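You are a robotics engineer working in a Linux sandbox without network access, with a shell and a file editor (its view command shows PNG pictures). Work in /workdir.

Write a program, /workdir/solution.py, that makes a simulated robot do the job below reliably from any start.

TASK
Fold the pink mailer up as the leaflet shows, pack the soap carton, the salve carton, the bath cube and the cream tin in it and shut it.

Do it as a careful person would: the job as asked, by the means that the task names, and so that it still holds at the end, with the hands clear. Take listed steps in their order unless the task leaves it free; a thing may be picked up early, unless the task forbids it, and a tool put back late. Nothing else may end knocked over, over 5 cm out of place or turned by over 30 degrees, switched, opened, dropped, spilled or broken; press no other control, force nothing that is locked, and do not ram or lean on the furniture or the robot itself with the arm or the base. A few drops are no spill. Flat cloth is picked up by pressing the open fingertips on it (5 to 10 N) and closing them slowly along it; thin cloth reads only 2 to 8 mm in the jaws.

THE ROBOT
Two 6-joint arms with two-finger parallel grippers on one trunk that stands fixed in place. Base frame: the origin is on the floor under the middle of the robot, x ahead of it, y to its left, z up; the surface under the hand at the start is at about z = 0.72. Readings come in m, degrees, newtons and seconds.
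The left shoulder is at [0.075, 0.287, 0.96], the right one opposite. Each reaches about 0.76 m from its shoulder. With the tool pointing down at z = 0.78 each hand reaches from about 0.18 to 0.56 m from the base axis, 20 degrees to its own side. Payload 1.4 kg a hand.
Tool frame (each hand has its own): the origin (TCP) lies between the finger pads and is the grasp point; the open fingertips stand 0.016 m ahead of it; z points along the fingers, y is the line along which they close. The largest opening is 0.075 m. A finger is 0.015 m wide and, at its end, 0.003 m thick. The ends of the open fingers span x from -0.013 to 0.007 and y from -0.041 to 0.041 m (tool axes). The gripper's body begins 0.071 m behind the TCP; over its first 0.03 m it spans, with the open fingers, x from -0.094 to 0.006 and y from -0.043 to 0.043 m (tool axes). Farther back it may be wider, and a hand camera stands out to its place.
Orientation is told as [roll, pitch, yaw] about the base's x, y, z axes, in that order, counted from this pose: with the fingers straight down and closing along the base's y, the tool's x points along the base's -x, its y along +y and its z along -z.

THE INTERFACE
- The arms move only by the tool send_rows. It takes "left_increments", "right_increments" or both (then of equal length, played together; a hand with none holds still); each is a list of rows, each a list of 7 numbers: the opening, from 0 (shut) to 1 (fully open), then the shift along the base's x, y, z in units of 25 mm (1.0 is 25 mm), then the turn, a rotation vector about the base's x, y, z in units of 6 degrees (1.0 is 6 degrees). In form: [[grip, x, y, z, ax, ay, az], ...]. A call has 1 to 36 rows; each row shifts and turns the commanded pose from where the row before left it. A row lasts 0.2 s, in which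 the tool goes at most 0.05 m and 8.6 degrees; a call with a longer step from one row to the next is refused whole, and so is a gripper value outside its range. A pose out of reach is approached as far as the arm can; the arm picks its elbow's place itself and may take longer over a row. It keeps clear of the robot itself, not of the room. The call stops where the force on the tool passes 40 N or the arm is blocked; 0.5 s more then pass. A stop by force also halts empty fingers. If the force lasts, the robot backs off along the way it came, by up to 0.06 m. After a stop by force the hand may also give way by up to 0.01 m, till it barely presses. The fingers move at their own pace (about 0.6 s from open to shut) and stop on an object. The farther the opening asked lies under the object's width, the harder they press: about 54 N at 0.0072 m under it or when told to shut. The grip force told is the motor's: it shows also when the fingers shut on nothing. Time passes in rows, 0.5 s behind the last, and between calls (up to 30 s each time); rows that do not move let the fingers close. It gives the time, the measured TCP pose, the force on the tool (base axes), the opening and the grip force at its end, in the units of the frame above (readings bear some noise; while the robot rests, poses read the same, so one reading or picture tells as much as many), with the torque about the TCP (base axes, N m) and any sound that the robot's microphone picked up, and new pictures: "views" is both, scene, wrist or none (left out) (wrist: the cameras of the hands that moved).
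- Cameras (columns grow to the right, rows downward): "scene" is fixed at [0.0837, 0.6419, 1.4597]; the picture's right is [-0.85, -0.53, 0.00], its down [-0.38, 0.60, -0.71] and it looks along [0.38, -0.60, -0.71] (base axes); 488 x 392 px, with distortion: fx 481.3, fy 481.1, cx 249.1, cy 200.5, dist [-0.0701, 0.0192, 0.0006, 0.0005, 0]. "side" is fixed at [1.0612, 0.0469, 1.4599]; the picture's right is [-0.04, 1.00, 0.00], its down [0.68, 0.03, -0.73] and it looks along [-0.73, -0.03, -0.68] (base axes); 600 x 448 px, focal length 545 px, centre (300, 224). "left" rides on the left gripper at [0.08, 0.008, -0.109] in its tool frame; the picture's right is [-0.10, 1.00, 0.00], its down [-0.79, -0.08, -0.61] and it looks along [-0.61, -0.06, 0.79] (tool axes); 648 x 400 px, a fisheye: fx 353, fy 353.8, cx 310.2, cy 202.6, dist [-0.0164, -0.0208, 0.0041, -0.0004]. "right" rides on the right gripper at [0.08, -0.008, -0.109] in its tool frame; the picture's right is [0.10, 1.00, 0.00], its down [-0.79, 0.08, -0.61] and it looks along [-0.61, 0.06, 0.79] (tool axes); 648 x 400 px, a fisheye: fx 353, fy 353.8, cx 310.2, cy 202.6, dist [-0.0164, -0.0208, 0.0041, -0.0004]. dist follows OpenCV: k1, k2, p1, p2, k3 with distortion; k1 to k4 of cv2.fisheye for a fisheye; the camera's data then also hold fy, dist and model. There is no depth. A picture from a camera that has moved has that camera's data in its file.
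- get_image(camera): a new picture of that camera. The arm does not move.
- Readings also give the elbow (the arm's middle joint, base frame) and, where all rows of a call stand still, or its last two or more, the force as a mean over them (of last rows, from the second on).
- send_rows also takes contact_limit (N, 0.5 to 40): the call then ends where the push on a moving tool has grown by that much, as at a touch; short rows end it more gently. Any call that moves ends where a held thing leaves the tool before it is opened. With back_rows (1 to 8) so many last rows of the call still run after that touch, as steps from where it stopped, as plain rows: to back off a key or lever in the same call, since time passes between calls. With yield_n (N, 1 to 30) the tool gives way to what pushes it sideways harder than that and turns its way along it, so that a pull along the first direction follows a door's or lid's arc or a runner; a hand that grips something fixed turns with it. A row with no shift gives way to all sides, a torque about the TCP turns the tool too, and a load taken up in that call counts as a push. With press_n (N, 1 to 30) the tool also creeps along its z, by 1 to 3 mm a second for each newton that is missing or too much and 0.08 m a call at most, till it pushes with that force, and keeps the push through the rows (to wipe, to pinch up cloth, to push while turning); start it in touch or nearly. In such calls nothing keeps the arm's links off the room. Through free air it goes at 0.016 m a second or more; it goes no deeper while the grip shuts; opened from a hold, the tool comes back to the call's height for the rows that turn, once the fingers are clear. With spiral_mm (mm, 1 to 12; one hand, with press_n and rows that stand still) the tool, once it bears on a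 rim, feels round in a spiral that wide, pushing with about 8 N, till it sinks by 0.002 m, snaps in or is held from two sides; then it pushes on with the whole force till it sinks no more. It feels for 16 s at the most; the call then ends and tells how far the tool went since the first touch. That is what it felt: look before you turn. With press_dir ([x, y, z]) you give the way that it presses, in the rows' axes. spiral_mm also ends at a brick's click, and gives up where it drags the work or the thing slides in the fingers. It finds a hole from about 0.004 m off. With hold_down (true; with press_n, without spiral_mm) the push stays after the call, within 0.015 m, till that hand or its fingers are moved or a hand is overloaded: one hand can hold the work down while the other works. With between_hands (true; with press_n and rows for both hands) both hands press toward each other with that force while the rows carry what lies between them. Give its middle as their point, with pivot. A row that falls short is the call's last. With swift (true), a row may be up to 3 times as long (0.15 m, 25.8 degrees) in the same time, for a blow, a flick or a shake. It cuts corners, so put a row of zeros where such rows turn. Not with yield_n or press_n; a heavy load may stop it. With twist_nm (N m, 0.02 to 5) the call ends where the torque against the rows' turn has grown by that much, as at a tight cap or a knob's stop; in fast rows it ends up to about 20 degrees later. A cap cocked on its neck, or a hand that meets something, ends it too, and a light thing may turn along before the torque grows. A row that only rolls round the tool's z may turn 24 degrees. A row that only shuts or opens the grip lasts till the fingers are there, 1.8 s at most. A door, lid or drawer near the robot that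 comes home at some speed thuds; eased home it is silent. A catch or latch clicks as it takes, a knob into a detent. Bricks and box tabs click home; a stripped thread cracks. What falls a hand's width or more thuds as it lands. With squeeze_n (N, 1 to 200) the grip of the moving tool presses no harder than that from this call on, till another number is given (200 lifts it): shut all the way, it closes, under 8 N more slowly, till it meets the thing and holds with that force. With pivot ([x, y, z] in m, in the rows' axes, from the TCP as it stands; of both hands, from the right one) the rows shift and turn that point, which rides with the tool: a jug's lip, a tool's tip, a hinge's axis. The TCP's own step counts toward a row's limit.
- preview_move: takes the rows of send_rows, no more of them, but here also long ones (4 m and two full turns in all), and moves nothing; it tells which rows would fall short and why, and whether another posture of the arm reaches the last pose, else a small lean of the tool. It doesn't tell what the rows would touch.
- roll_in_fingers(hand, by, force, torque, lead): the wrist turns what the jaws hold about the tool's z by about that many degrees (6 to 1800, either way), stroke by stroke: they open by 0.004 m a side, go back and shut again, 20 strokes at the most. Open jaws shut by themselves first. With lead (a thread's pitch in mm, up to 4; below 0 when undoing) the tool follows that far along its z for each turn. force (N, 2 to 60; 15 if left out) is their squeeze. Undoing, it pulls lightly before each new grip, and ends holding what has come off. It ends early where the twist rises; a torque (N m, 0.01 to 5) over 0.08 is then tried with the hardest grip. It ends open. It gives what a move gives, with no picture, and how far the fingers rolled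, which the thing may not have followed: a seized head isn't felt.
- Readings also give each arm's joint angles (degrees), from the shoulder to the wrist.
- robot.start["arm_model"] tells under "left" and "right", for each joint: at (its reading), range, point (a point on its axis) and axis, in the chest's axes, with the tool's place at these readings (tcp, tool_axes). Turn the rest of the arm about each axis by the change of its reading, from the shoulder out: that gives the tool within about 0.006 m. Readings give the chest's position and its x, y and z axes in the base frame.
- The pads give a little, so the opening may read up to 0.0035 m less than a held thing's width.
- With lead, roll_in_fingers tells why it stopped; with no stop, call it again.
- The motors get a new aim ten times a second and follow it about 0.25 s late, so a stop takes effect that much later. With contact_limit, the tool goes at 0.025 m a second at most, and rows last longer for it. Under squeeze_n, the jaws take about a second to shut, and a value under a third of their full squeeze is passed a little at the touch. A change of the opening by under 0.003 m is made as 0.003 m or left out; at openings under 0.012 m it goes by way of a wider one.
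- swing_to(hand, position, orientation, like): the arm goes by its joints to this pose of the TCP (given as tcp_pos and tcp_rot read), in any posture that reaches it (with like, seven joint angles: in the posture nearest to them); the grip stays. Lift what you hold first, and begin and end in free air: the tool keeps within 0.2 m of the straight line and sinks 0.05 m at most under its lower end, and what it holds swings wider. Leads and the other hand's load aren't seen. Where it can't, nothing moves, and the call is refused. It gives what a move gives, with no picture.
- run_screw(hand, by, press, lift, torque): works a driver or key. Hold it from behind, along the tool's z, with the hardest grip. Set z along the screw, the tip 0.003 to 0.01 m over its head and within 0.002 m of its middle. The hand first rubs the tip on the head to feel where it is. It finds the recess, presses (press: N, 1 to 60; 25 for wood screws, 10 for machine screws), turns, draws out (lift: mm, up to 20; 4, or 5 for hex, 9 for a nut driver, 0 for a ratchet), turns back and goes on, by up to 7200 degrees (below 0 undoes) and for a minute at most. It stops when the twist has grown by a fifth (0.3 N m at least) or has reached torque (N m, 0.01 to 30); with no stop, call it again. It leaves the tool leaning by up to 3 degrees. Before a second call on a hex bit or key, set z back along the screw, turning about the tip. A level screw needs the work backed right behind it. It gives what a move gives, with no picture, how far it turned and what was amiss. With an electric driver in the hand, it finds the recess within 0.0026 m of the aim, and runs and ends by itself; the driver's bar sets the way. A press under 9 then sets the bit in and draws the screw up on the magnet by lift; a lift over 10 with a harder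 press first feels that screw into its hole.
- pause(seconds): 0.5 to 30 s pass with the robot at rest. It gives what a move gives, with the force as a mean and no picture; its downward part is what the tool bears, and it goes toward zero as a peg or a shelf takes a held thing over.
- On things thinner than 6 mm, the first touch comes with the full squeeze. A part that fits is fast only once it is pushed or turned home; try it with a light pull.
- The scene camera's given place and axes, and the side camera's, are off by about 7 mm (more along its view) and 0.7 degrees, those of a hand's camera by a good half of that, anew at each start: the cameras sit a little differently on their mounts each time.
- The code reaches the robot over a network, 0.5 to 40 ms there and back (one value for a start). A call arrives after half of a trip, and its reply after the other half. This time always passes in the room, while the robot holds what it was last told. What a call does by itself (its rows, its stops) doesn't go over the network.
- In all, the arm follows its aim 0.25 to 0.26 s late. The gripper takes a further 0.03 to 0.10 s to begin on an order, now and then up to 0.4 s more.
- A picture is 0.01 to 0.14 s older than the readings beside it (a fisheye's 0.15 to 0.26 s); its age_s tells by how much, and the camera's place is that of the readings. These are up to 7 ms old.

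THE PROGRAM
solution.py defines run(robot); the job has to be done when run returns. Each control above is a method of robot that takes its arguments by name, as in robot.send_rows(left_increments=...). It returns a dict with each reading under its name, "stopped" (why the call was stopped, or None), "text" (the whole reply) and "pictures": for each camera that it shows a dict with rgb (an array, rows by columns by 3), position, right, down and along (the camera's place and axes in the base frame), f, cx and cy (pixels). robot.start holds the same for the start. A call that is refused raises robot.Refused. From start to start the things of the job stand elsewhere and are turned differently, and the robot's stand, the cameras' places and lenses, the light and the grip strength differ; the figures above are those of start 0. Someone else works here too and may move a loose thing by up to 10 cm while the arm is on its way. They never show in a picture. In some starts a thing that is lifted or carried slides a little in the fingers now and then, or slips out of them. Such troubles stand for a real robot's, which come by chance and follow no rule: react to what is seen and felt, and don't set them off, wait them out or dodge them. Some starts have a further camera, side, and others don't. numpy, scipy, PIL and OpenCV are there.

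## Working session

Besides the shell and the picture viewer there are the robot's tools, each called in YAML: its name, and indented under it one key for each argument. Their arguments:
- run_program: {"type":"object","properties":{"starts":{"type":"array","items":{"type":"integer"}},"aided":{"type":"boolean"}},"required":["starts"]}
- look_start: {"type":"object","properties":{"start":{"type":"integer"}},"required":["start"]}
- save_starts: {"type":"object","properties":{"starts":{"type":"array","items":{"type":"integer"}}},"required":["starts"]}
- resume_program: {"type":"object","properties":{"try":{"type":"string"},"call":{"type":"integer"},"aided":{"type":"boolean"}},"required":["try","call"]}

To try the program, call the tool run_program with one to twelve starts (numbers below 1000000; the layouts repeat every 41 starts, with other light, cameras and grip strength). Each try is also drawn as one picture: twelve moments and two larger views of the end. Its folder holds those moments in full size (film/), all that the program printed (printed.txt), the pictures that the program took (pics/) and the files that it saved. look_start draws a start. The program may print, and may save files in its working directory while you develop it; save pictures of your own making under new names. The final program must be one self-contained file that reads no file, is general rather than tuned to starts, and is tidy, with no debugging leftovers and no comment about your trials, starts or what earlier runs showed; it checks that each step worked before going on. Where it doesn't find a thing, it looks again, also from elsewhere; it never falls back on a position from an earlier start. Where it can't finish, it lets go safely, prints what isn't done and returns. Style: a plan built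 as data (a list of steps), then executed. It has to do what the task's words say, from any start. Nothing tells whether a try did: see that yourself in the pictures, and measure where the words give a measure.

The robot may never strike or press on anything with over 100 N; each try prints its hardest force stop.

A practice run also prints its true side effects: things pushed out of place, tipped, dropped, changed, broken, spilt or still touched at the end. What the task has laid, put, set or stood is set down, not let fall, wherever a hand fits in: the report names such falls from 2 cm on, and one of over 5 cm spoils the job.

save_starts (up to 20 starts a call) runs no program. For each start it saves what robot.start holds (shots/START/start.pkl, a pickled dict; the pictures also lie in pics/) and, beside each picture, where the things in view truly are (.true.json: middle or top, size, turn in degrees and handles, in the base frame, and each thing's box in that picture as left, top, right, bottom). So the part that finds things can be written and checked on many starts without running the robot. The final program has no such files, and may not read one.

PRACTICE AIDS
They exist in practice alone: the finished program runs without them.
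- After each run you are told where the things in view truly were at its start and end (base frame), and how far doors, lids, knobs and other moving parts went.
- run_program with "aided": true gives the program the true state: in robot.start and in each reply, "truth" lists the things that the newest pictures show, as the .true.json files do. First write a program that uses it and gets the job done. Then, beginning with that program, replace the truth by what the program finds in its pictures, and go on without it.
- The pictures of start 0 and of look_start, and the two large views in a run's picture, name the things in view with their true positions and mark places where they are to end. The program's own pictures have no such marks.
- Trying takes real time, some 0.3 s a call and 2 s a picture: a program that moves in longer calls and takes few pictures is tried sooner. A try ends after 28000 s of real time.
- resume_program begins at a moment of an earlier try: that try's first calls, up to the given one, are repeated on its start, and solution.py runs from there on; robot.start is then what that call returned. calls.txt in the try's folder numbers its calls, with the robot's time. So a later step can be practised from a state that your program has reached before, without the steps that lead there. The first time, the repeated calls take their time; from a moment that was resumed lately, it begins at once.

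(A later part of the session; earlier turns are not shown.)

```bash
cd /workdir/dev; cat plan.py
```

```text
from folds import *

# ---------------------------------------------------------------- the goods
# For each: its width between the fingers, the turn after which it is the same again, its
# place in the mailer, how far before its middle it is taken and the hand's lean.

Packing = collections.namedtuple('Packing', 'width period x y ahead lean')
PACKING = {
    'soap carton': Packing(42, 180, -43, 4, 4, 28),
    'salve carton': Packing(22, 180, -1, 4, 4, 28),
    'bath cube': Packing(36, 90, 39, 23, 5, 37),
    'cream tin': Packing(44, 15, 42, -19, -2, 22),
}


def grasp(name):
    """The hand's pose in the frame of an item that lies as it will in the mailer."""
    return at((0, -PACKING[name].ahead, 7.5), tilted(0, 0, -PACKING[name].lean))


def radius(name):
    return math.hypot(*SIZES[name][:2]) / 2


def best_grasp(job, hand, item):
    """The slack and the pose of the best way for this hand to take the item."""
    things, opening = cKDTree(job.obstacles(but=item.name)), PACKING[item.name].width + 16
    options = []
    for angle in range(90, 450, PACKING[item.name].period):
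        pose = item.pose @ on_table(0, 0, angle) @ grasp(item.name)
        slack = min(hand.margin(pose), hand.margin(moved(pose, z=45)), 30)
        if slack > 0:
            shape = hand.shape(pose, opening)
            slack = min(slack, trunk_gap(shape) / 1.5, 3 * (things.query(shape[:, :3])[0] - shape[:, 3]).min())
        options.append((slack, pose))
    return max(options, key=lambda option: option[0])


def pick_up(job, hand, name):
    """Goes over the item, looks again where it is and takes it."""
    width = PACKING[name].width
    for _ in range(4):
        before = job.items[name]
        job.travel(hand, moved(best_grasp(job, hand, before)[1], z=45), width + 16, wait=1)
        views = job.views([hand])
        found = (find_item(before, views[:1], near(before.pose[:3, 3], 20))
                 or find_item(before, views, near(before.pose[:3, 3], 140) & job.on_mat(-40)))
        if not found:
            job.seek_items([name])
            continue
        job.items[name] = found
        slack, pose = best_grasp(job, hand, found)
        if offset(hand.goal, moved(pose, z=45), 30) < 14:
            job.require(slack > 1, f'the {name} cannot be taken where it lies')
            job.move({hand: [moved(pose, z=28), pose]}, speed=8, wait=1)
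            job.move({hand: [(moved(pose, z=-0.2), 0)]}, wait=5, squeeze_n=9)
            job.require(abs(hand.width - width + 1) < 4.5, f'the {name} is not in the fingers')
            return
    raise Trouble(f'the {name} is not where it was seen')


def put_down(job, hand, name, pose):
    job.move({hand: [(moved(pose, z=6), None, None), (pose, None, np.r_[-Z, 0, 0, 0])]}, speed=6, wait=1)
    job.move({hand: [(moved(pose, z=0.2), PACKING[name].width + 4, np.zeros(6))]}, wait=2, squeeze_n=200)
    job.move({hand: [(moved(pose, z=25), None, None)]}, speed=10)


def in_the_way(job, points):
    spots = cKDTree(points)
    return [name for name, item in job.items.items()
            if name not in job.packed and spots.query(item.pose[:2, 3])[0] < radius(name) + 12]


def set_aside(job, name, points):
    """Slides an item, just clear of the table, to the nearest spot where it will not be in the way."""
    hand = job.body.left if job.items[name].pose[1, 3] > job.mailer.pose[1, 3] else job.body.right
    item, taken = job.items[name], cKDTree(np.r_[points, job.keep_free])
    others = np.array([other.pose[:2, 3] for other in job.items.values() if other is not item])
    spots = GROUND[::3, ::3][job.on_mat(radius(name))[::3, ::3]]
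    spots = spots[(taken.query(spots)[0] > radius(name) + 22) & (cdist(spots, others).min(1) > 90)]
    spots = spots[np.argsort(np.linalg.norm(spots - item.pose[:2, 3], axis=1))]

    def placed(spot, by):
        return item.changed(on_table(*spot, yaw_of(item.pose) + by))

    goals = (placed(spot, by) for spot in spots[:300] for by in (0, 30, -30))
    goal = next((goal for goal in goals if hand.margin(goal.pose @ inverse(item.pose) @ best_grasp(job, hand, item)[1]) > 10
                 and best_grasp(job, hand, goal)[0] > 10), None)
    job.require(goal, f'there is no room to set the {name} aside')
    pick_up(job, hand, name)
    begin, end = hand.goal, goal.pose @ inverse(job.items[name].pose) @ hand.goal
    height = 8 if cdist(np.linspace(begin[:2, 3], end[:2, 3], 20), others).min() > 75 else 30
    job.move({hand: [moved(begin, z=height), moved(end, z=height)]}, speed=12)
    job.items[name] = goal
    put_down(job, hand, name, end)
    job.move({hand: [moved(end, z=45)]})


def make_room(job, points):
    """Sets aside what lies among these points, beginning with what is easiest to take."""
    for name in sorted(in_the_way(job, points), key=lambda name: -max(
            best_grasp(job, hand, job.items[name])[0] for hand in job.body.hands.values())):
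        set_aside(job, name, points)


def pack(side, name):
    """Takes an item from the table and sets it down at its place in the mailer."""
    job, hand, packing = side.job, side.hand, PACKING[name]
    place = on_table(packing.x, packing.y, 0, CARD)
    above = moved(place @ grasp(name), y=-12, z=68)
    if isinstance(job, Rehearsal):
        job.move({hand: [(job.mailer.pose @ pose, packing.width, None) for pose in (above, place @ grasp(name))]})
        return
    job.stand_back(side.other.hand)
    pick_up(job, hand, name)
    job.move({hand: [moved(hand.goal, z=32)]}, speed=10)
    job.travel(hand, job.mailer.pose @ above, 0, speed=25, wait=1, but=name, held=packing.width)
    job.require(hand.width > packing.width - 6, f'the {name} has slipped out')
    job.look([hand])
    job.move({hand: [job.mailer.pose @ above, job.mailer.pose @ moved(place @ grasp(name), z=25)]}, speed=8)
    put_down(job, hand, name, job.mailer.pose @ place @ grasp(name))
    job.move({hand: [(job.mailer.pose @ above, packing.width + 4)]}, speed=12, wait=1)
    job.items[name] = job.items[name].changed(job.mailer.pose @ place @ on_table(0, 0, 90))
    job.packed.add(name)


# ---------------------------------------------------------------- placing the mailer


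def handles(side, poses):
    """Poses, best first, in which the hand can lead the mailer through these poses of its own."""
    job, hand = side.job, side.hand
    if side.angle('outer') > 70:
        return [at((95, -12, 39), tilted(0, 0, -28))]
    spots = [(65, 0), (65, 30)]
    spots += [(135, 0), (135, -25), (135, 25)] if side.angle('outer') < 8 else []
    spots += [(65, 150), (110, 170)] if side.angle('back') < 8 else []
    card, options = cKDTree(job.mailer.points), []
    balls = hand_shape(0, hand.side)
    far = np.linalg.norm(balls[:, :3], axis=1)
    for (x, y), yaw, out, back in itertools.product(spots, (-90, -60, -30, 0, 30, 60, 90), (0, 18), (0, -15, -30)):
        local = at((x, y, 3), tilted(yaw, out, back))
        along = [pose @ inverse(job.mailer.pose) @ side.world(local) for pose in poses]
        slack = min(20, *map(hand.margin, along), *(pose[0, 3] - job.near + 32 for pose in along))
        if slack > 3:
            clear = (card.query(carry(along[0], balls[:, :3]))[0] - 1.5 - balls[:, 3]) / np.clip(far / 80, 0.25, 1)
            slack = min(slack, clear[far > 14].min(), *(trunk_gap(hand.shape(pose, 0)) - 10 for pose in along))
        if slack > 3:
            options.append((slack + x / 15 - abs(y) / 50, local))
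    return [local for _, local in sorted(options, key=lambda option: -option[0])]


def lead(job, goal):
    """Moves the hands that bear on the mailer as if they took it along to the goal, with the pull that this needs."""
    paths, begin = {}, job.mailer.pose
    for hand in job.body.hands.values():
        way = [blend(begin, goal, part) @ inverse(begin) @ hand.goal for part in np.linspace(0, 1, 7)]
        pulls = [np.r_[(b - a)[:2, 3] * 2.6 / max(0.7, np.linalg.norm((b - a)[:2, 3])), -7, 0, 0, 0] for a, b in zip(way, way[1:])]
        paths[hand] = [(None, None, pulls[0])] + [(pose, None, pull) for pose, pull in zip(way[1:], pulls)]
    job.move(paths, speed=9, wait=1)
    job.mailer = job.mailer.changed(blend(begin, goal, 0.9))


def drag(job, stance):
    """Leads the mailer with both hands to the stance, or as far toward it as they can."""
    sides, begin = [Side(job, name) for name in HANDS], job.mailer.pose

    def apart(pair):
        return all(gap(*(side.hand.shape(pose @ inverse(begin) @ side.world(local), 0)
                         for side, local in zip(sides, pair))) > 20 for pose in poses)

    for share in (1, 0.6, 0.3):
        goal = blend(begin, stance, share)
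        poses = [blend(begin, goal, part) for part in (0, 0.55, 1.1)]
        pair = next(filter(apart, itertools.product(*(handles(side, poses)[:12] for side in sides))), None)
        if pair:
            break
    job.require(pair, 'the mailer cannot be moved to where it is needed')
    for side, local in zip(sides, pair):
        if side.angle('outer') > 70:
            clasp(side)
        else:
            side.approach(moved(local, z=28), 0, confirm=side is sides[1])
    down = np.r_[-7 * Z, 0, 0, 0]
    job.move({side.hand: [side.world(local), (None, None, down)] for side, local in zip(sides, pair)}, speed=9)
    with contextlib.suppress(Trouble):
        for _ in range(4):
            lead(job, goal)
            job.look([side.hand for side in sides])
            if offset(job.mailer.pose, goal) < 5:
                break
    job.move({side.hand: [(moved(side.hand.goal, *(side.hand.pose - side.hand.goal)[:2, 3]), None, down)] for side in sides})
    for side in sides:
        (unclasp if side.angle('outer') > 70 else lift_off)(side)


def swept(mailer, stance):
    flat = carry(inverse(mailer.pose), mailer.points[mailer.points[:, 2] < 40])
    return np.concatenate([carry(blend(mailer.pose, stance, part), thinned(flat))[:, :2] for part in np.linspace(0, 1, 9)])


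def rehearse(job, steps):
    rehearsal = Rehearsal(job)
    for step in steps:
        step.action(Side(rehearsal, step.side), *step.arguments)
    return rehearsal


def choose_stance(job, rehearsal):
    """The worth and the pose of the best place for the mailer: easy to reach, near, and with few items in the way."""
    best, here = (-99, None), job.mailer.pose
    for spread in ((120, 140, 48), (20, 24, 6), (8, 8, 2)):
        middle = best[1] or (390, 0, -90)
        for place in itertools.product(*(np.linspace(m - s, m + s, 9 if best[1] is None else 5) for m, s in zip(middle, spread))):
            cost = np.linalg.norm(place[:2] - here[:2, 3]) / 120 + abs(wrap(place[2] - yaw_of(here))) / 30
            worth = min(12, rehearsal.slack(on_table(*place), max(-12, best[0] + cost))) - cost
            if worth > best[0]:
                best = max(best, (worth - 0.8 * len(in_the_way(job, rehearsal.footprint(on_table(*place)))), place))
    return best[0], on_table(*best[1])


def take_stance(job, rehearsal, stance, wanted):
    """Moves the mailer to the stance unless what was rehearsed can be done where it is, and clears the room for that."""
    wanted = min(wanted, rehearsal.slack(stance) - 2)
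    for less in (0, 1, 2, 3):
        if rehearsal.slack(job.mailer.pose) >= max(1.5, wanted - less):
            break
        make_room(job, swept(job.mailer, stance))
        drag(job, stance)
        job.survey()
    job.require(rehearsal.slack(job.mailer.pose) > 1, 'the mailer does not lie where the hands can work on it')
    make_room(job, rehearsal.footprint(job.mailer.pose))


# ---------------------------------------------------------------- the plan

Step = collections.namedtuple('Step', 'title side action arguments bends')
Stage = collections.namedtuple('Stage', 'stance steps')
ATTEMPTS = 4


def stage_options(job):
    """The stages of the job in their order, each as the ways to do it; a way is a list of steps."""
    def wall(name):
        return [[Step(f'raise the {name} wall', side, raise_wall, (name,),
                      {name: (52, 110), f'{side} {name} ear': (-60, 130), f'{side} wing': (-90, 180)})] for side in HANDS]

    def hand_for(name):
        return 'left' if job.items[name].pose[1, 3] > job.mailer.pose[1, 3] else 'right'

    tray = [Step(f'fold the {side} ears in', side, fold_ears, (),
                 {f'{side} back ear': (40, 180), f'{side} front ear': (40, 180)}) for side in HANDS]
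    tray += [Step(f'lift the end of the {side} side', side, start_side_wall, (), {f'{side} inner': (6, 60)}) for side in HANDS]
    tray += [Step(f'fold the {side} side wall', side, fold_side, (),
                  {f'{side} outer': (78, 110), f'{side} inner': (60, 130)}) for side in HANDS[::-1]]
    goods = [Step(f'pack the {name}', hand_for(name), pack, (name,), {}) for name in GOODS]
    lid = [Step('shut the lid', 'right', shut_lid, (), {'lid': (84, 100)})]
    return [wall('back'), wall('front'), [tray + goods + lid]]


def make_plan(job):
    """Chooses for each stage the way to do it and the mailer's place."""
    plan, state = [], Rehearsal(job)
    for ways in stage_options(job):
        rehearsals = [rehearse(state, steps) for steps in ways]
        (_, stance), steps, rehearsal = max(zip((choose_stance(state, each) for each in rehearsals), ways, rehearsals),
                                            key=lambda option: option[0][0])
        job.keep_free = np.r_[job.keep_free, swept(state.mailer, stance), rehearsal.footprint(stance)]
        state.mailer = rehearsal.mailer.changed(stance)
        plan.append(Stage(stance, steps))
    return plan


def carry_out(job, stage, step):
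    """Does a step and looks whether it worked, again and again if need be."""
    for _ in range(ATTEMPTS):
        try:
            first = step is stage.steps[0]
            take_stance(job, rehearse(job, stage.steps if first else [step]), stage.stance, 7 if first else 3)
            step.action(Side(job, step.side), *step.arguments)
            job.survey(list(step.bends))
            for crease, (low, high) in step.bends.items():
                job.require(low <= job.mailer.angles[crease] <= high,
                            f'the {crease} is at {job.mailer.angles[crease]:.0f} degrees')
            return
        except (Trouble, job.robot.Refused) as trouble:
            print(f'{step.title}: {trouble}')
            job.let_go()
            with contextlib.suppress(Trouble):
                job.survey(list(step.bends))
    raise Trouble(f'could not {step.title}')


def prepare(job):
    """Finds the things and makes the plan, as a list of (stage, step)."""
    for _ in range(ATTEMPTS):
        try:
            job.get_bearings()
            return [(stage, step) for stage in make_plan(job) for step in stage.steps]
        except (Trouble, job.robot.Refused) as trouble:
            print(f'look round: {trouble}')
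            job.let_go()
    raise Trouble('could not find the mailer and the goods')


def run(robot):
    job, left = Job(robot), None
    try:
        left = prepare(job)
        while left:
            carry_out(job, *left[0])
            left.pop(0)
    except Trouble as trouble:
        job.let_go()
        print(f'Stopped: {trouble}. Not done: {", ".join(step.title for _, step in left) if left else "anything"}.')
```

```bash
cd /workdir/dev; cat job.py
```

```text
from calib import *

# ---------------------------------------------------------------- the job's state, and looking at it


def tilted(yaw=0, out=0, back=0):
    """A hand that points down with its camera toward -y, turned by yaw, its top then leant toward +x and +y."""
    return turn([-back, out, 0]) @ turn(Z * (90 + yaw)) @ DOWN


def at(point, rotation, tip=(0, 0, 0)):
    """The hand's pose that brings one of its own points to a point."""
    return frame(rotation, np.asarray(point, float) - rotation @ np.asarray(tip, float))


def moved(pose, x=0, y=0, z=0):
    return frame(origin=(x, y, z)) @ pose


def drawn_back(pose, by):
    return pose @ frame(origin=-by * Z)


def load(*force):
    """A waypoint that only changes the push."""
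    return None, None, force


def jaws(opening):
    """A waypoint that only changes the opening."""
    return None, opening


LID_ROOM = block((-150, 150), (-170, 200), (0, 215), step=25)


class Job:
    """The robot, and what it knows of the things on the table."""

    def __init__(self, robot):
        self.robot, self.body = robot, Body(robot)
        self.fixed = {name: inverse(TABLE) @ camera_pose(picture)
                      for name, picture in robot.start['pictures'].items() if name not in HANDS}
        self.calibrated = False
        self.mailer, self.items, self.packed = None, {}, set()
        self.near, self.far, self.right, self.left = 100.0, 900.0, -650.0, 650.0
        self.keep_free = np.zeros((0, 2))
        self.watching = {}

    def require(self, condition, complaint):
        if not condition:
            raise Trouble(complaint)

    def move(self, paths, **options):
        for hand in paths:
            self.watching.pop(hand.name, None)
        return self.body.move(paths, **options)

    def pause(self, seconds):
        self.body.take(self.robot.pause(seconds=seconds))

    def obstacles(self, but=None):
        wall = block((self.far, self.far), (self.right, self.left), (0, 300), step=20)
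        things = [self.mailer, *(item for name, item in self.items.items() if name != but)]
        return np.concatenate([wall + np.outer(wall[:, 2], X) / 5, *(thing.points for thing in things)])

    def travel(self, hand, pose, opening, speed=40.0, wait=0, but=None, held=None):
        way = self.body.find_way(hand, pose, held or opening, self.obstacles(but))
        self.move({hand: [(step, opening, np.zeros(6)) for step in way]}, speed=speed, wait=wait)

    def view(self, camera, picture=None):
        picture = picture or self.robot.get_image(camera=camera)['pictures'][camera]
        hand = self.body.hands.get(camera)
        balls = np.concatenate([arm.shape(arm.pose, arm.width) for arm in self.body.hands.values() if arm is not hand])
        balls = balls[(balls[:, 3] > 0) | (np.arange(len(balls)) % 5 == 0)]
        if hand:
            doubt = np.array([1.2, 0.3]) * (1 + np.linalg.norm(hand.force[:3]) / 4) if self.calibrated else (30, 5)
            return View(picture, hand.pose @ hand.camera, doubt, balls, hand)
        return View(picture, self.fixed[camera], (0.7, 0.1) if self.calibrated else (7, 0.7), balls)

    def views(self, hands):
        return [self.view(camera) for camera in (*(hand.name for hand in hands), *self.fixed)]

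    def watch_pose(self, hand):
        """A pose beside the mailer, clear of its lid's swing, from which the hand's camera sees much of it."""
        picture, centre = self.robot.start['pictures'][hand.name], self.mailer.pose[:3, 3]
        options = []
        for heading, far, height, lean in itertools.product((55, 70, 85, 100), (200, 240), (130, 170), (15, 25, 35)):
            swing = turn(Z * hand.side * heading)
            pose = frame(swing @ turn(-Y * lean) @ DOWN, centre + swing @ [-far, 0, height])
            if hand.margin(pose) > 8:
                column, row = project(picture, pose @ hand.camera, self.mailer.points[::10]).T
                options.append((np.mean((row > 0) & (row < 200) & (column > 0) & (column < 648)) - far / 2000, pose))
        things = cKDTree(np.r_[self.obstacles(), carry(self.mailer.pose, LID_ROOM)])
        for _, pose in sorted(options, key=lambda option: -option[0]):
            if self.body.room(hand, pose, 0, things) > 22:
                return pose
        raise Trouble(f'there is no place for the {hand.name} hand to watch from')

    def stand_back(self, *hands):
        """Brings the hands to where they watch the mailer."""
        for hand in hands:
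            then = self.watching.get(hand.name)
            if then is None or offset(then, self.mailer.pose, 200) > 20:
                self.travel(hand, self.watch_pose(hand), 0, wait=1)
                self.watching[hand.name] = self.mailer.pose

    def look(self, hands, loose=()):
        """Finds the mailer anew, with these creases taken as unknown. Gives how far it was off, and the views."""
        views, before = self.views(hands), self.mailer
        found = follow(before, views, loose)[0]
        right, wrong = agreement(found, views)
        creeping = [crease for crease in ('front', 'back', 'lid') if before.angles[crease] > 8]
        self.mailer = before.changed(found.pose, {crease: found.angles[crease] for crease in (*loose, *creeping)})
        self.require(right > 4 * wrong + 2000, 'the mailer is not seen well')
        return offset(found.pose, before.pose), views

    def survey(self, loose=()):
        hands = list(self.body.hands.values())
        self.stand_back(*hands)
        return self.look(hands, loose)[1]

    def on_mat(self, margin=0):
        x, y = GROUND[..., 0], GROUND[..., 1]
        return (x > self.near + margin) & (x < self.far - margin) & (y > self.right + margin) & (y < self.left - margin)

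    def find_items(self, views, names):
        """Looks for these items all over the table; gives the names of those that do not show."""
        found = {name: find_item(Thing(name, FORMS[name], np.eye(4)), views, self.on_mat(-30)) for name in names}
        self.items.update({name: item for name, item in found.items() if item})
        return [name for name, item in found.items() if not item]

    def seek_items(self, names):
        """Looks for these items from above either side of the table till all are found."""
        missing = self.find_items(self.views([]), names)
        for aside, ahead in ((300, 330), (420, 400), (220, 400), (380, 280)):
            for hand in self.body.hands.values() if missing else ():
                with contextlib.suppress(Trouble):
                    self.travel(hand, frame(turn(-Y * 20) @ DOWN, (ahead, -hand.side * aside, 150)), OPEN, wait=1)
                    missing = self.find_items([self.view(hand.name)], missing)
        self.require(not missing, f'the {" and the ".join(missing)} cannot be found')

    def calibration_poses(self, hand, draw):
        """Poses of many kinds from which the hand's camera sees a good part of the flat blank."""
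        picture, centre = self.robot.start['pictures'][hand.name], self.mailer.pose[:3, 3]
        things = cKDTree(self.obstacles())
        for _ in range(4000):
            rotation = turn([hand.side * draw.uniform(-15, 55), draw.uniform(-35, 15), 0]) @ turn(
                Z * hand.side * draw.uniform(-70, 110)) @ DOWN
            pose = frame(rotation, centre + draw.uniform([-120, -50, 65], [100, 200, 170]) * [1, -hand.side, 1])
            if hand.margin(pose) > 8 and pose[0, 3] < centre[0] + 100:
                column, row = project(picture, pose @ hand.camera, carry(self.mailer.pose, BLANK.rim)).T
                seen = (row > 0) & (row < 240) & (column > 0) & (column < 648)
                if seen.mean() > 0.5 and np.ptp(BLANK.rim[seen, 0]) > 300 and self.body.room(hand, pose, OPEN, things) > 55:
                    yield pose

    def get_bearings(self):
        """Finds the blank, works out the errors of arms and cameras from pictures of it, and maps the table."""
        hands, stiff = list(self.body.hands.values()), np.r_[30, 30, 10, np.full(len(BLANK.creases), 0.01)]
        self.calibrated = False
        views = self.views(hands)
        self.mailer = fit(search(Thing('mailer', BLANK, np.eye(4)), views, range(-180, 180, 5)), views, stiff, WIDE)[0]
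        self.far = self.mailer.pose[0, 3] + 290
        shots, draw = [], np.random.default_rng(0)

        def note(view, camera):
            located = locate_camera(view, self.mailer)
            if located:
                shots.append((camera, view, view.hand.joints if view.hand else view.pose, *located))

        for view, camera in zip(views, (*HANDS, *self.fixed)):
            note(view, camera)
        for hand, other in (hands, hands[::-1]):
            self.stand_back(other)
            for pose in itertools.islice(self.calibration_poses(hand, draw), 22):
                if sum(shot[0] == hand.name for shot in shots) < 11:
                    with contextlib.suppress(Trouble):
                        self.travel(hand, pose, OPEN, wait=1)
                        note(self.view(hand.name), hand.name)
        self.stand_back(*hands)
        for camera in (*HANDS, *self.fixed):
            note(self.view(camera), camera)
        self.require(all(sum(shot[0] == name for shot in shots) > 5 for name in HANDS), 'the blank is not seen well')
        motion, miss = calibrate(hands, [(view.hand, *rest) for _, view, *rest in shots])
        for hand in hands:
            hand.goal = hand.pose_at(hand.wanted)
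        self.mailer = self.mailer.changed(motion @ self.mailer.pose)
        self.require(miss < 1.2, 'the pictures of the blank do not agree')
        located = {}
        for camera, view, _, pose, _ in shots:
            view.pose, view.doubt = motion @ pose, (1.2, 0.3)
            located[camera] = view.pose
        self.fixed = {camera: located[camera] for camera in self.fixed if camera in located}
        self.calibrated = True
        views = [shot[1] for shot in shots]
        self.near, self.far, self.right, self.left = map_table(views, self.mailer)
        missing = self.find_items(views, GOODS)
        if missing:
            self.seek_items(missing)

    def let_go(self):
        """Takes all push off, opens the fingers a little and draws the hands back from whatever they touch."""
        for hand in self.body.hands.values():
            if hand.name not in self.watching:
                opening = min(OPEN, hand.width + 16)
                with contextlib.suppress(Trouble):
                    self.move({hand: [(hand.pose, None, np.zeros(6)), jaws(opening)]}, wait=2, squeeze_n=200)
                for pose in (moved(drawn_back(hand.goal, 55), z=10), moved(hand.goal, z=55), drawn_back(hand.goal, 30)):
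                    with contextlib.suppress(Trouble):
                        self.move({hand: [pose]}, speed=10, wait=1)
                        break


class Side:
    """One hand at its side of the mailer. Poses are given as for the right side and are mirrored for the left."""

    def __init__(self, job, name):
        self.job, self.name, self.hand = job, name, job.body.hands[name]
        self.mirror, self.mirror_tool = np.diag([self.hand.side, 1, 1, 1]), np.diag([1, self.hand.side, 1, 1])

    @property
    def other(self):
        return Side(self.job, HANDS[self.name == 'left'])

    @property
    def axes(self):
        return (self.job.mailer.pose @ self.mirror)[:3, :3]

    @property
    def here(self):
        return self.mirror @ inverse(self.job.mailer.pose) @ self.hand.goal @ self.mirror_tool

    def world(self, pose):
        return self.job.mailer.pose @ self.mirror @ pose @ self.mirror_tool

    def crease(self, name):
        return name if name in BLANK.creases else f'{self.name} {name}'

    def angle(self, name):
        return self.job.mailer.angles[self.crease(name)]

    def expect(self, angles):
        self.job.mailer = self.job.mailer.changed(angles={self.crease(name): angle for name, angle in angles.items()})

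    def go(self, *waypoints, **options):
        """Moves through waypoints: poses, or (pose, opening, push) with None for what stays."""
        path = []
        for point in waypoints:
            pose, opening, force = ((point if isinstance(point, tuple) else (point,)) + (None, None))[:3]
            if force is not None:
                force = (np.r_[force, np.zeros(6)][:6].reshape(2, 3) @ self.axes.T * [[1], [self.hand.side]]).ravel()
            path.append((None if pose is None else self.world(pose), opening, force))
        return self.job.move({self.hand: path}, **options)

    def approach(self, pose, opening, confirm=False):
        """Travels to a pose by a clear way. With confirm it then makes sure that the mailer is still in its place."""
        self.job.travel(self.hand, self.world(pose), opening, wait=int(confirm))
        if confirm:
            before = self.job.mailer
            self.job.require(self.job.look([self.hand])[0] < 12, 'the mailer has moved')
            self.job.mailer = self.job.mailer.changed(blend(before.pose, self.job.mailer.pose, 0.5))

    def track(self, poses, most=9.0, within=5.0):
        """Goes from pose to pose and pushes as much harder as it takes to get there."""
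        force = self.axes.T @ self.hand.force[:3]
        for pose in poses:
            for _ in range(3):
                self.go((pose, None, force), speed=7)
                force = force + 0.9 * self.axes.T @ self.hand.lacking()
                force *= min(1, most / (np.linalg.norm(force) + 1e-9))
                if np.linalg.norm((self.hand.pose - self.hand.goal)[:3, 3]) < within:
                    break


def thinned(points):
    return 10.0 * np.unique(np.round(points / 10), axis=0)


class Rehearsal(Job):
    """A stand-in for the job that only notes, in the mailer's frame, the poses that actions take and the room they need."""

    def __init__(self, job):
        self.__dict__.update(job.__dict__)
        self.body = copy.copy(job.body)
        self.body.hands = {name: copy.copy(hand) for name, hand in job.body.hands.items()}
        self.poses, self.room = [], np.zeros((0, 3))

    def move(self, paths, **options):
        room = [self.room, carry(inverse(self.mailer.pose), self.mailer.points)]
        for hand, path in paths.items():
            for pose, opening, _ in path:
                hand.width = hand.opening = hand.opening if opening is None else opening
                if pose is not None:
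                    hand.goal, local = pose, inverse(self.mailer.pose) @ pose
                    self.poses.append((hand, local, hand.opening))
                    balls = hand_shape(2 * round(hand.opening / 2), hand.side)
                    room += [carry(local, balls[:, :3]) + np.outer(balls[:, 3], way) for way in (X, -X, Y, -Y, -Z)]
        self.room = thinned(np.concatenate(room))
        return {}

    def travel(self, hand, pose, opening, **options):
        self.move({hand: [(pose, opening, None)]})

    def look(self, hands, loose=()):
        return 0, []

    def skip(self, *_):
        pass

    require = stand_back = survey = pause = skip

    def slack(self, stance, floor=0.0):
        """What is to spare, roughly in degrees, with the mailer at that pose; the count ends once it is under floor."""
        room = carry(stance, self.room)
        least = min((stance[0, 3] - self.near + 20) / 3, (self.far - (room[:, 0] - room[:, 2] / 5).max()) / 3)
        for index, (hand, local, opening) in enumerate(self.poses):
            pose = stance @ local
            least = min(least, hand.margin(pose), (pose[0, 3] - self.near + 42) / 3 if pose[2, 3] < 12 else 99)
            if least >= floor and pose[0, 3] < 420:
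                least = min(least, trunk_gap(hand.shape(pose, opening)) / 1.5)
            if least < floor:
                self.poses.insert(0, self.poses.pop(index))
                break
        return least

    def footprint(self, stance):
        return carry(stance, self.room[self.room[:, 2] < 40])[:, :2]
```

```bash
cd /workdir/dev; cat body.py; cat harness.py
```

```text
from kin import *
from scipy.spatial import cKDTree
from scipy.spatial.distance import cdist

# ---------------------------------------------------------------- moving the hands
# Poses are those of the point between the fingers' ends, with the tool's axes, in
# the world: the base's frame, raised to the table.

HANDS = ('left', 'right')
TABLE = frame(origin=(0, 0, 720))
TIPS = frame(origin=(0, 0, 15.5))
OPEN = 75.0
TRUNK = np.array([155.0, 131.0])
STIFFNESS = np.array([78.0, 78.0, 78.0, 10.0, 10.0, 10.0])
FRICTION = np.array([0.25, 0.76, 0.28, 0.15, 0.34, 0.35])


FINGER = np.array([(0, -6, 6, 2.5), (15, -19, 7, 5), (35, -37, 8, 10), (50, -53, 9, 17), (63, -84, 10, 28)], float)


class Trouble(Exception):
    """A step did not go as planned."""


def block(*spans, step=14.0):
    """Points on the faces of a box."""
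    axes = [np.linspace(a, b, math.ceil((b - a) / step) + 1) for a, b in spans]
    grid = np.stack(np.meshgrid(*axes), -1).reshape(-1, 3)
    return grid[np.any([(grid[:, i] == a) | (grid[:, i] == b) for i, (a, b) in enumerate(spans)], 0)]


def finger_points(opening):
    points = []
    for depth in (0, 7, 15, 25, 35, 43, 50, 57, 63):
        low, high, thick = (np.interp(depth, FINGER[:, 0], FINGER[:, i]) for i in (1, 2, 3))
        for x in np.linspace(low, high, 3 + depth // 15):
            points += [(x, s * (opening / 2 + y), -depth) for s in (1, -1) for y in (0, thick)]
    return np.array(points)


@functools.lru_cache(maxsize=None)
def hand_shape(opening, side):
    """Balls (x, y, z, radius) that stand for the gripper, in the frame of its tips."""
    wide = max(30 + opening / 2, 66 - opening / 2)
    points = np.concatenate([finger_points(opening), block((-94, 10), (-wide, wide), (-88, -68), step=20),
                             block((-94, 6), (-43, 43), (-102, -88), step=20)])
    balls = [(-44, 0, -depth, 31) for depth in (120, 140, 160, 185)] + [(-80, 0, -112, 18), (86, -8 * side, -138, 19)]
    balls += [(x, -8 * side, -138, 7) for x in range(-10, 70, 10)]
    return np.concatenate([np.c_[points, np.zeros(len(points))], balls])


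def gap(first, second):
    return (cdist(first[:, :3], second[:, :3]) - first[:, 3:] - second[:, 3]).min()


def trunk_gap(shape):
    """What is left of the room that the robot keeps between an arm and its own trunk."""
    beyond = shape[:, [0, 2]] - TRUNK
    return (np.linalg.norm(np.maximum(beyond, 0), axis=1) + np.minimum(beyond.max(1), 0) - shape[:, 3]).min() - 12


class Hand:
    """One arm with what is known of its errors, and what it was last told."""

    def __init__(self, name, start):
        self.name = name
        self.side = 1 if name == 'right' else -1
        self.arm = Arm(start['arm_model'][name], np.array(start['chest position']))
        self.mount = inverse(tool_pose(start, name) @ TIPS) @ camera_pose(start['pictures'][name])
        self.way = np.zeros(6)
        self.force = np.zeros(6)
        self.set_errors(np.zeros(18))
        self.read(start)
        self.aim = tool_pose(start, name)
        self.goal, self.opening = self.pose, min(OPEN, self.width)
        self.wanted = self.joints

    def set_errors(self, errors):
        """Offsets of the joints, of the camera on the hand and of the arm's foot: six numbers each."""
        self.errors = errors
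        self.offsets = errors[:6] * [0, 1, 1, 1, 1, 1]
        foot = frame(origin=self.arm.points[0])
        self.base = inverse(TABLE) @ foot @ nudge(errors[12:]) @ inverse(foot)
        self.camera = self.mount @ nudge(errors[6:12])

    def read(self, reply):
        self.joints = self.arm.joints(tool_pose(reply, self.name))
        self.width = 1000 * reply[self.name + '_grip_width']
        self.felt = np.array(reply[self.name + '_contact_force'])

    def pose_at(self, joints):
        return self.base @ self.arm.chain(joints + self.offsets)[0] @ TIPS

    @property
    def pose(self):
        return self.pose_at(self.joints)

    def joints_for(self, pose):
        joints = self.arm.joints(inverse(self.base) @ pose @ inverse(TIPS))
        return None if joints is None else joints - self.offsets

    def margin(self, pose):
        return self.arm.margin(self.joints_for(pose))

    def shape(self, pose, opening):
        """Balls that stand for the hand and its arm, in the world."""
        hand = hand_shape(2 * round(float(opening) / 2), self.side)
        tool, points, axes = self.arm.chain(self.joints_for(pose) + self.offsets)
        _, shoulder, elbow, wrist, yoke, _ = carry(self.base, points)
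        centre = carry(self.base @ tool, self.arm.centre)
        links = [np.c_[np.linspace(shoulder, elbow, 8), np.full(8, 36)], np.c_[np.linspace(elbow, wrist, 9), np.full(9, 36)],
                 [(*wrist, 45), (*(centre + 65 * unit(yoke - centre)), 37), (*(wrist + centre) / 2, 36)]]
        return np.concatenate([np.c_[carry(pose, hand[:, :3]), hand[:, 3]], *links])

    def levers(self, joints):
        """The joints' torques for a unit push of the tips along, and a unit twist about, each of the world's axes."""
        tool, points, axes = self.arm.chain(joints)
        return np.c_[np.cross(axes, (tool @ TIPS)[:3, 3] - points) / 1000, axes]

    def lacking(self):
        """The further push at the tips that would make up for the joints' lag."""
        give = np.degrees(self.levers(self.joints)[:, :3] / STIFFNESS[:, None])
        return np.linalg.solve(give.T @ give + 0.004 * np.eye(3), give.T @ (self.wanted - self.joints))

    def aim_for(self, pose, opening, force):
        """What to tell the arm to bring the tips to a pose and push there: led ahead by the joints' friction and give."""
        joints = self.joints_for(pose)
        self.way = np.clip(self.way + (joints - self.wanted) / 0.03, -1, 1)
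        lead = FRICTION * self.way + np.degrees(self.levers(joints) @ force / STIFFNESS)
        self.wanted, self.goal, self.opening, self.force = joints, pose, opening, force
        return self.arm.chain(joints + lead)[0], min(1.0, max(0.0, float(opening) / OPEN))

    def step_to(self, aim):
        """The shift and turn to a new aim, in the units of a row."""
        step = np.r_[(aim - self.aim)[:3, 3] / 25, turn_of(aim[:3, :3] @ self.aim[:3, :3].T) / 6]
        self.aim = aim
        return step


class Body:
    """Both hands."""

    clicks = 0

    def __init__(self, robot):
        self.robot = robot
        self.hands = {name: Hand(name, robot.start) for name in HANDS}
        self.left, self.right = self.hands.values()
        self.reply = robot.start

    def lay_out(self, paths, speed):
        """Cuts paths of (pose, opening, force) into steps of one row, the same number for each hand."""
        steps = {hand: [(hand.goal, hand.opening, hand.force)] for hand in paths}
        for index in range(max(map(len, paths.values()))):
            legs, count = {}, 1
            for hand, path in paths.items():
                begin = steps[hand][-1]
                point = path[index] if index < len(path) else begin
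                point = point if isinstance(point, tuple) else (point,)
                end = tuple(old if new is None else np.asarray(new, float)
                            for old, new in zip(begin, point + (None, None)))
                far = np.linalg.norm((end[0] - begin[0])[:3, 3]) / speed
                round_ = np.linalg.norm(turn_of(end[0][:3, :3] @ begin[0][:3, :3].T)) / min(8.0, 2 + speed / 4)
                count = max(count, math.ceil(max(far, round_, np.linalg.norm((end[2] - begin[2]) * [1, 1, 1, 5, 5, 5]) / 4)))
                legs[hand] = begin, end
            for hand, (begin, end) in legs.items():
                for share in np.arange(1, count + 1) / count:
                    steps[hand].append((blend(begin[0], end[0], share), begin[1] + share * (end[1] - begin[1]),
                                        begin[2] + share * (end[2] - begin[2])))
        return {hand: list_[1:] for hand, list_ in steps.items()}

    def check(self, steps):
        """Raises where a hand would not reach, or the arms would meet."""
        for hand, list_ in steps.items():
            for pose, opening, _ in list_:
                if hand.margin(pose) < 1 or trunk_gap(hand.shape(pose, opening)) < 0:
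                    raise Trouble(f'the {hand.name} hand cannot reach {pose[:3, 3].round()}')
        shapes = {hand: hand.shape(hand.goal, hand.opening) for hand in self.hands.values()}
        least = min(8.0, gap(*shapes.values()) - 1)
        for index in range(len(next(iter(steps.values())))):
            shapes.update({hand: hand.shape(*list_[index][:2]) for hand, list_ in steps.items()})
            if gap(*shapes.values()) < least:
                raise Trouble('the arms would meet')

    def move(self, paths, speed=30.0, wait=0, **options):
        steps = self.lay_out(paths, speed)
        self.check(steps)
        aims = [{hand: hand.aim_for(*step) for hand, step in zip(steps, together)} for together in zip(*steps.values())]
        aims += aims[-1:] * wait
        for _ in range(6):
            aims = self.play(aims, options)
            if not aims:
                return
        raise Trouble('the fingers keep catching on something')

    def play(self, aims, options):
        """Sends the aims as rows. Gives those that are left if something that open fingers only brushed has stopped them."""
        rows = []
        for index, together in enumerate(aims):
            new = {hand: (grip, hand.step_to(aim)) for hand, (aim, grip) in together.items()}
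            parts = math.ceil(max(max(np.linalg.norm(step[:3]) / 1.95, np.linalg.norm(step[3:]) / 1.4, 1e-9)
                                  for _, step in new.values()))
            rows += [(index, {hand: [grip, *(step / parts).tolist()] for hand, (grip, step) in new.items()})] * parts
        for first in range(0, len(rows), 36):
            call = rows[first:first + 36]
            reply = self.robot.send_rows(views='none', **options,
                                         **{hand.name + '_increments': [row[hand] for _, row in call] for hand in aims[0]})
            self.take(reply)
            if reply['stopped'] or any('out of reach' in key for key in reply):
                for hand in aims[0]:
                    hand.aim = tool_pose(reply, hand.name)
                lost = re.search(r'row (\d+).*held thing left', str(reply['stopped']))
                index = call[min(int(lost[1]), len(call)) - 1][0] if lost else None
                if lost and all(grip > 0 for _, grip in aims[index].values()):
                    return aims[index:]
                for hand in aims[0]:
                    hand.goal, hand.wanted, hand.force = hand.pose, hand.joints, np.zeros(6)
                raise Trouble(f'a move was stopped: {reply["stopped"]}')
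        return []

    def route(self, hand, poses):
        """Poses along a way through these, on which the joints turn evenly; None where one is out of reach."""
        if min(map(hand.margin, poses)) < 1:
            return None
        way = []
        for a, b in zip(poses, poses[1:]):
            first, last = hand.joints_for(a), hand.joints_for(b)
            count = math.ceil(max(np.linalg.norm((b - a)[:3, 3]) / 30, np.abs(last - first).max() / 6, 1e-9))
            way += [hand.pose_at(first + share * (last - first)) for share in np.arange(1, count + 1) / count] + [b]
        return way

    def room(self, hand, pose, opening, things):
        """How far the hand and its arm keep from the things, the table, the trunk and the other arm."""
        shape = hand.shape(pose, opening)
        other = self.left if hand is self.right else self.right
        near = things.query(shape[:, :3], distance_upper_bound=100)[0]
        return min((near - shape[:, 3]).min(), (shape[:, 2] - shape[:, 3]).min(), trunk_gap(shape),
                   gap(shape, other.shape(other.goal, other.opening)) - 6)

    def find_way(self, hand, pose, opening, points):
        """A clear way to a pose: straight, over the top, or round by poses drawn at random."""
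        def raised(base, height, aside=0):
            return frame(base[:3, :3], [base[0, 3], base[1, 3] - hand.side * aside, max(height, base[2, 3])])

        def detours():
            yield []
            for aside in (0, 60, 120):
                for height in (70, 110, 150, 200):
                    yield [raised(here, height, aside), raised(pose, height, aside)]
            for _ in range(150):
                yield [frame(turn(draw.normal(0, 12, 3)) @ end[:3, :3], end[:3, 3] + draw.normal([-30, -40 * hand.side, 60], 45))
                       for end in (here, pose)]

        if hand.margin(pose) < 1:
            raise Trouble(f'the {hand.name} hand cannot reach {pose[:3, 3].round()}')
        here, things, draw = hand.goal, cKDTree(points), np.random.default_rng(0)
        ends = [(end, self.room(hand, end, opening, things) - 1.5) for end in (here, pose)]
        for between in detours():
            way = self.route(hand, [here, *between, pose])
            if way and all(self.room(hand, step, opening, things) >= min(
                    18, *(room + np.linalg.norm((step - end)[:3, 3]) / 8 for end, room in ends))
                    for step in way[len(way) // 2::4] + way):
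                return way
        raise Trouble(f'no clear way for the {hand.name} hand to {pose[:3, 3].round()}')

    def take(self, reply):
        self.reply = reply
        self.clicks += str(reply.get('heard')).count('click')
        for hand in self.hands.values():
            hand.read(reply)
# development harness: logs, saves states, resumes
import plan as P, job as J
from plan import *
import pickle,time,os,traceback,sys
np.set_printoptions(precision=1,suppress=True,linewidth=190)
def tname(k):
    k=k[12:];return k.replace('wall top','top').replace('lid wing','wing').replace(' flap','').replace(' wall','')
def short(k): return ''.join(w[0].upper() for w in k.split()[:-1])+k.split()[-1]
G=np.eye(4)
def tpose(t): return G@on_table(t['centre'][0]*1000,t['centre'][1]*1000,t['yaw'])
def diff(a,b): return np.r_[(a-b)[:2,3],wrap(yaw_of(a)-yaw_of(b),90)]
def xy(a): return np.r_[a[:2,3],yaw_of(a)].round()
class Spy:
    def __init__(s,robot,n=0,drop=()):
        s.robot,s.n,s.truth,s.fresh,s.Refused,s.drop=robot,n,{},{},robot.Refused,drop
        s.start=dict(robot.start);s.start['pictures']={k:v for k,v in robot.start.get('pictures',{}).items() if k not in drop}
        s.t=robot.start.get('t',0);s.note(robot.start);s.log=[];s.job=None;s.pics=0
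    def note(s,r):
        s.t=r.get('t',s.t)
        for t in r.get('truth') or []: s.truth[t['name']]=t;s.fresh[t['name']]=s.n
    peek=0;shown={}
    def send_rows(s,**k):
        call=s.__getattr__('send_rows');keys=[x for x in k if x.endswith('_increments')];n=len(k[keys[0]])
        where=[x.name for x in traceback.extract_stack()]
        if not s.peek or 'travel' in where or not any(w in where[-7:] for w in s.within): return call(**k)
        heard=None
        for a in range(0,n,s.peek):
            r=call(**dict(k,**{x:k[x][a:a+s.peek] for x in keys}));heard=r.get('heard') or heard
            o=f"    {s.n} {s.log[-1]['where'].split('/')[-1]} {min(n,a+s.peek)}/{n}"
            [s.get_image(camera=c) for c in s.cam.split()];m=s.truth.get('pink mailer');M=s.job.mailer.pose
            for x in keys:
                h=copy.copy(s.job.body.hands[x.split('_')[0]]);h.read(r);mi=np.diag([h.side,1,1,1])
                o+=f" {h.name[0]} {(mi@inverse(M)@h.pose)[:3,3]} w {h.width:.1f}"+(f" N {r[h.name+'_grasp_force']:.0f}" if r[h.name+'_grasp_force']>2 else '')
            if m:
                D=inverse(M)@tpose(m);D=np.r_[D[:2,3],yaw_of(D)]
                if np.abs(D-s.shown.get('box',0)).max()>1.5: o+=f' BOX {D.round()}';s.shown['box']=D
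                if m['tilt']>1: o+=f" tilt {m['tilt']}"
            ch={c:v for c,v in s.angles().items() if abs(v-s.shown.get(c,0))>=2};s.shown.update(ch)
            print(o,*[f'{short(c)} {v:.0f}' for c,v in ch.items()])
            if r['stopped']: break
        return dict(r,heard=heard) if heard else r
    def __getattr__(s,name):
        def call(**k):
            r=getattr(s.robot,name)(**k);s.n+=1;s.note(r);s.pics+=len(r.get('pictures',{}))
            f=[x for x in traceback.extract_stack() if x.filename.endswith(('folds.py','plan.py'))]
            where='/'.join(f'{x.name}:{x.lineno}' for x in f[-2:])
            s.log.append(dict({a:b for a,b in r.items() if a not in('pictures','text')},n=s.n,call=name,where=where,args=k,
                M=s.job.mailer and s.job.mailer.pose,goal={h.name:(h.goal,h.force,h.aim,h.wanted,h.way,h.opening) for h in s.job.body.hands.values()},A=s.job.mailer and s.job.mailer.angles))
            for x in r:
                if not x.startswith(('left','right','chest')) and x not in ('t','text','truth','pictures') and r[x]: print(f'   !! {s.n} {where} {x}: {r[x]}')
            return r
        return call
    def show(s,tag,side,names,cams='scene side left right'):
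        [s.get_image(camera=c) for c in cams.split() if c in s.start['pictures']];job=s.job;F={tname(k):s.n-v for k,v in s.fresh.items()};A=s.angles()
        m=s.truth['pink mailer'];D=inverse(job.mailer.pose)@tpose(m)
        print('   ',s.n,tag,*[f'{short(k)} {A[k]}'+('' if F[k]<len(cams.split()) else '?') for k in map(side.crease,names)],'w',round(side.hand.width,1),round(job.body.reply[side.name+'_grasp_force']),(side.mirror@inverse(job.mailer.pose)@side.hand.pose)[:3,3],'box',xy(D),m['tilt'])
    def angles(s): return {tname(k):t['now'] for k,t in s.truth.items() if 'now' in t}
def pack_view(v):
    p=dict(v.picture);p['rgb']=cv2.imencode('.png',p['rgb'])[1].tobytes();return dict(picture=p,pose=v.pose,doubt=v.doubt,balls=v.balls,hand=v.hand and v.hand.name)
def unpack_view(d):
    p=dict(d['picture']);p['rgb']=cv2.imdecode(np.frombuffer(p['rgb'],np.uint8),1);return View(p,d['pose'],d['doubt'],d['balls'],d['hand'])
def lite(t): return t and (t.name,t.pose,t.angles)
def heavy(t): return t and Thing(t[0],FORMS.get(t[0],BLANK),t[1],t[2])
def state_of(job):
    d=dict(job.__dict__);d.pop('robot');b=copy.copy(job.body);b.robot=None;b.reply=None;d['body']=b
    d['mailer']=lite(job.mailer);d['items']={k:lite(v) for k,v in job.items.items()};return d
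def job_of(d,robot):
    job=Job.__new__(Job);job.__dict__.update(d);job.robot=job.body.robot=robot
    job.mailer=heavy(d['mailer']);job.items={k:heavy(v) for k,v in d['items'].items()};return job
def instrument(spy):
    os.makedirs('looks',exist_ok=True);last={}
    init=View.__init__
    def vinit(s,picture,pose,doubt,balls=(),hand=None): init(s,picture,pose,doubt,balls,hand);s.balls=balls
    View.__init__=vinit
    views0=Job.views;seen={}
    def views(s,hands): seen['v']=views0(s,hands);return seen['v']
    Job.views=views
    look0=Job.look
    def look(s,hands,loose=(),*a,**k):
        before=s.mailer;t0=time.process_time()
        try: return look0(s,hands,loose,*a,**k)
        finally:
            A=spy.angles();m=spy.truth.get('pink mailer')
            pickle.dump(dict(views=[pack_view(v) for v in seen['v']],before=lite(before),after=lite(s.mailer),loose=loose,truth=spy.truth,G=G),open(f'looks/{spy.n:04d}.pkl','wb'))
            o=f'  {spy.n} look {"".join(h.name[0] for h in hands)} at {xy(s.mailer.pose)} moved {diff(s.mailer.pose,before.pose)}'
            if m: o+=f' ERR {diff(s.mailer.pose,tpose(m))}'+(f' tilt {m["tilt"]}' if m['tilt']>1 else '')
            o+=''.join(f' {short(c)} {s.mailer.angles[c]:.0f}'+(f'({A[c]:.0f})' if c in A else '') for c in loose)
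            ch={c:a for c,a in A.items() if abs(a-last.get(c,0))>=5 and c not in loose};last.update(ch);last.update({c:A[c] for c in loose if c in A})
            if ch: o+=' |'+''.join(f' {short(c)} {a:.0f}~{s.mailer.angles[c]:.0f}' for c,a in ch.items())
            print(o)
    Job.look=look
    def loud(name):
        f=getattr(P,name)
        def g(job,*a,**k):
            print(f'  {spy.n} {name}',*[xy(x) if np.shape(x)==(4,4) else getattr(x,'name',x) for x in a if np.ndim(x)==0 or np.shape(x)==(4,4)])
            try: return f(job,*a,**k)
            finally:
                if name=='pick_up':
                    t=spy.truth.get(a[1]);print('    item',xy(job.items[a[1]].pose),t and diff(job.items[a[1]].pose,tpose(t)),'w',round(a[0].width,1))
        setattr(P,name,g)
    for n in ('drag','set_aside','pick_up'): loud(n)
def session(resume=None,stop=None,drop=(),hook=None,peek=0,within=(),cam='side',attempts=None):
    """resume=(run folder prefix, step index); stop=last step index"""
    def run(robot):
        import glob
        t0=time.time();index=0;plan=None;real=sys.stdout;sys.stdout=open('out.txt','w',buffering=1)
        if resume:
            S=pickle.load(open(f'/workdir/runs/{resume[0]}/state_{resume[1]:02d}.pkl','rb'))
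            spy=Spy(robot,S['n'],drop);spy.truth=S['truth'];G[:]=S.get('G',G);job=job_of(S['job'],spy);index=resume[1]
            spy.start['pictures']=S['lenses'];spy.job=job;instrument(spy)
            plan=rebuild(job,S['plan'])
        else:
            spy=Spy(robot,0,drop);job=Job(spy);spy.job=job;instrument(spy)
        spy.peek,spy.within,spy.cam=peek,within,cam
        if attempts: P.ATTEMPTS=attempts
        try:
            if not resume:
                plan=prepare(job);m=spy.truth.get('pink mailer')
                print('bearings',spy.n,round(spy.t),xy(job.mailer.pose),m and diff(job.mailer.pose,tpose(m)),'table',job.near,job.far,job.right,job.left,list(job.fixed))
                if m: G[:]=job.mailer.pose@inverse(tpose(m))
                print('  items',*[f'{xy(i.pose)}'+(f'{diff(i.pose,tpose(spy.truth[k]))}' if k in spy.truth else '') for k,i in job.items.items()])
                print('  plan',*[f'{xy(st.stance)} {st.steps[0].side}' for st,sp in plan if sp is st.steps[0]])
            if hook: return hook(job,plan,spy)
            while index<len(plan) and (stop is None or index<=stop):
                save(job,spy,plan,index)
                print(f'[{index}] call {spy.n} t {spy.t:.0f} real {time.time()-t0:.0f}: {plan[index][1].title} ({plan[index][1].side})')
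                carry_out(job,*plan[index]);index+=1
            save(job,spy,plan,index)
        except Trouble as e: print('STOPPED',e);job.let_go()
        except Exception: traceback.print_exc(file=sys.stdout)
        finally:
            pickle.dump(spy.log,open('log.pkl','wb'));print(f'end [{index}] call {spy.n} t {spy.t:.0f} real {time.time()-t0:.0f} cpu {time.process_time():.0f} pics {spy.pics}')
            sys.stdout=real;print(*[l for l in open('out.txt') if not l.startswith((' ','[','bear'))][-6:],sep='')
    return run
def save(job,spy,plan,index):
    lenses={k:{a:b for a,b in p.items() if a!='rgb'} for k,p in spy.start['pictures'].items()}
    pickle.dump(dict(job=state_of(job),n=spy.n,G=G,truth=spy.truth,lenses=lenses,plan=[(st.stance,sp.title,sp.side) for st,sp in plan]),open(f'state_{index:02d}.pkl','wb'))
def rebuild(job,saved):
    out=[];k=0
    for ways in stage_options(job):
        steps=next((w for w in ways if w[0].side==saved[k][2]),ways[0]);st=Stage(saved[k][0],steps);out+=[(st,s) for s in steps];k+=len(steps)
    return out
```

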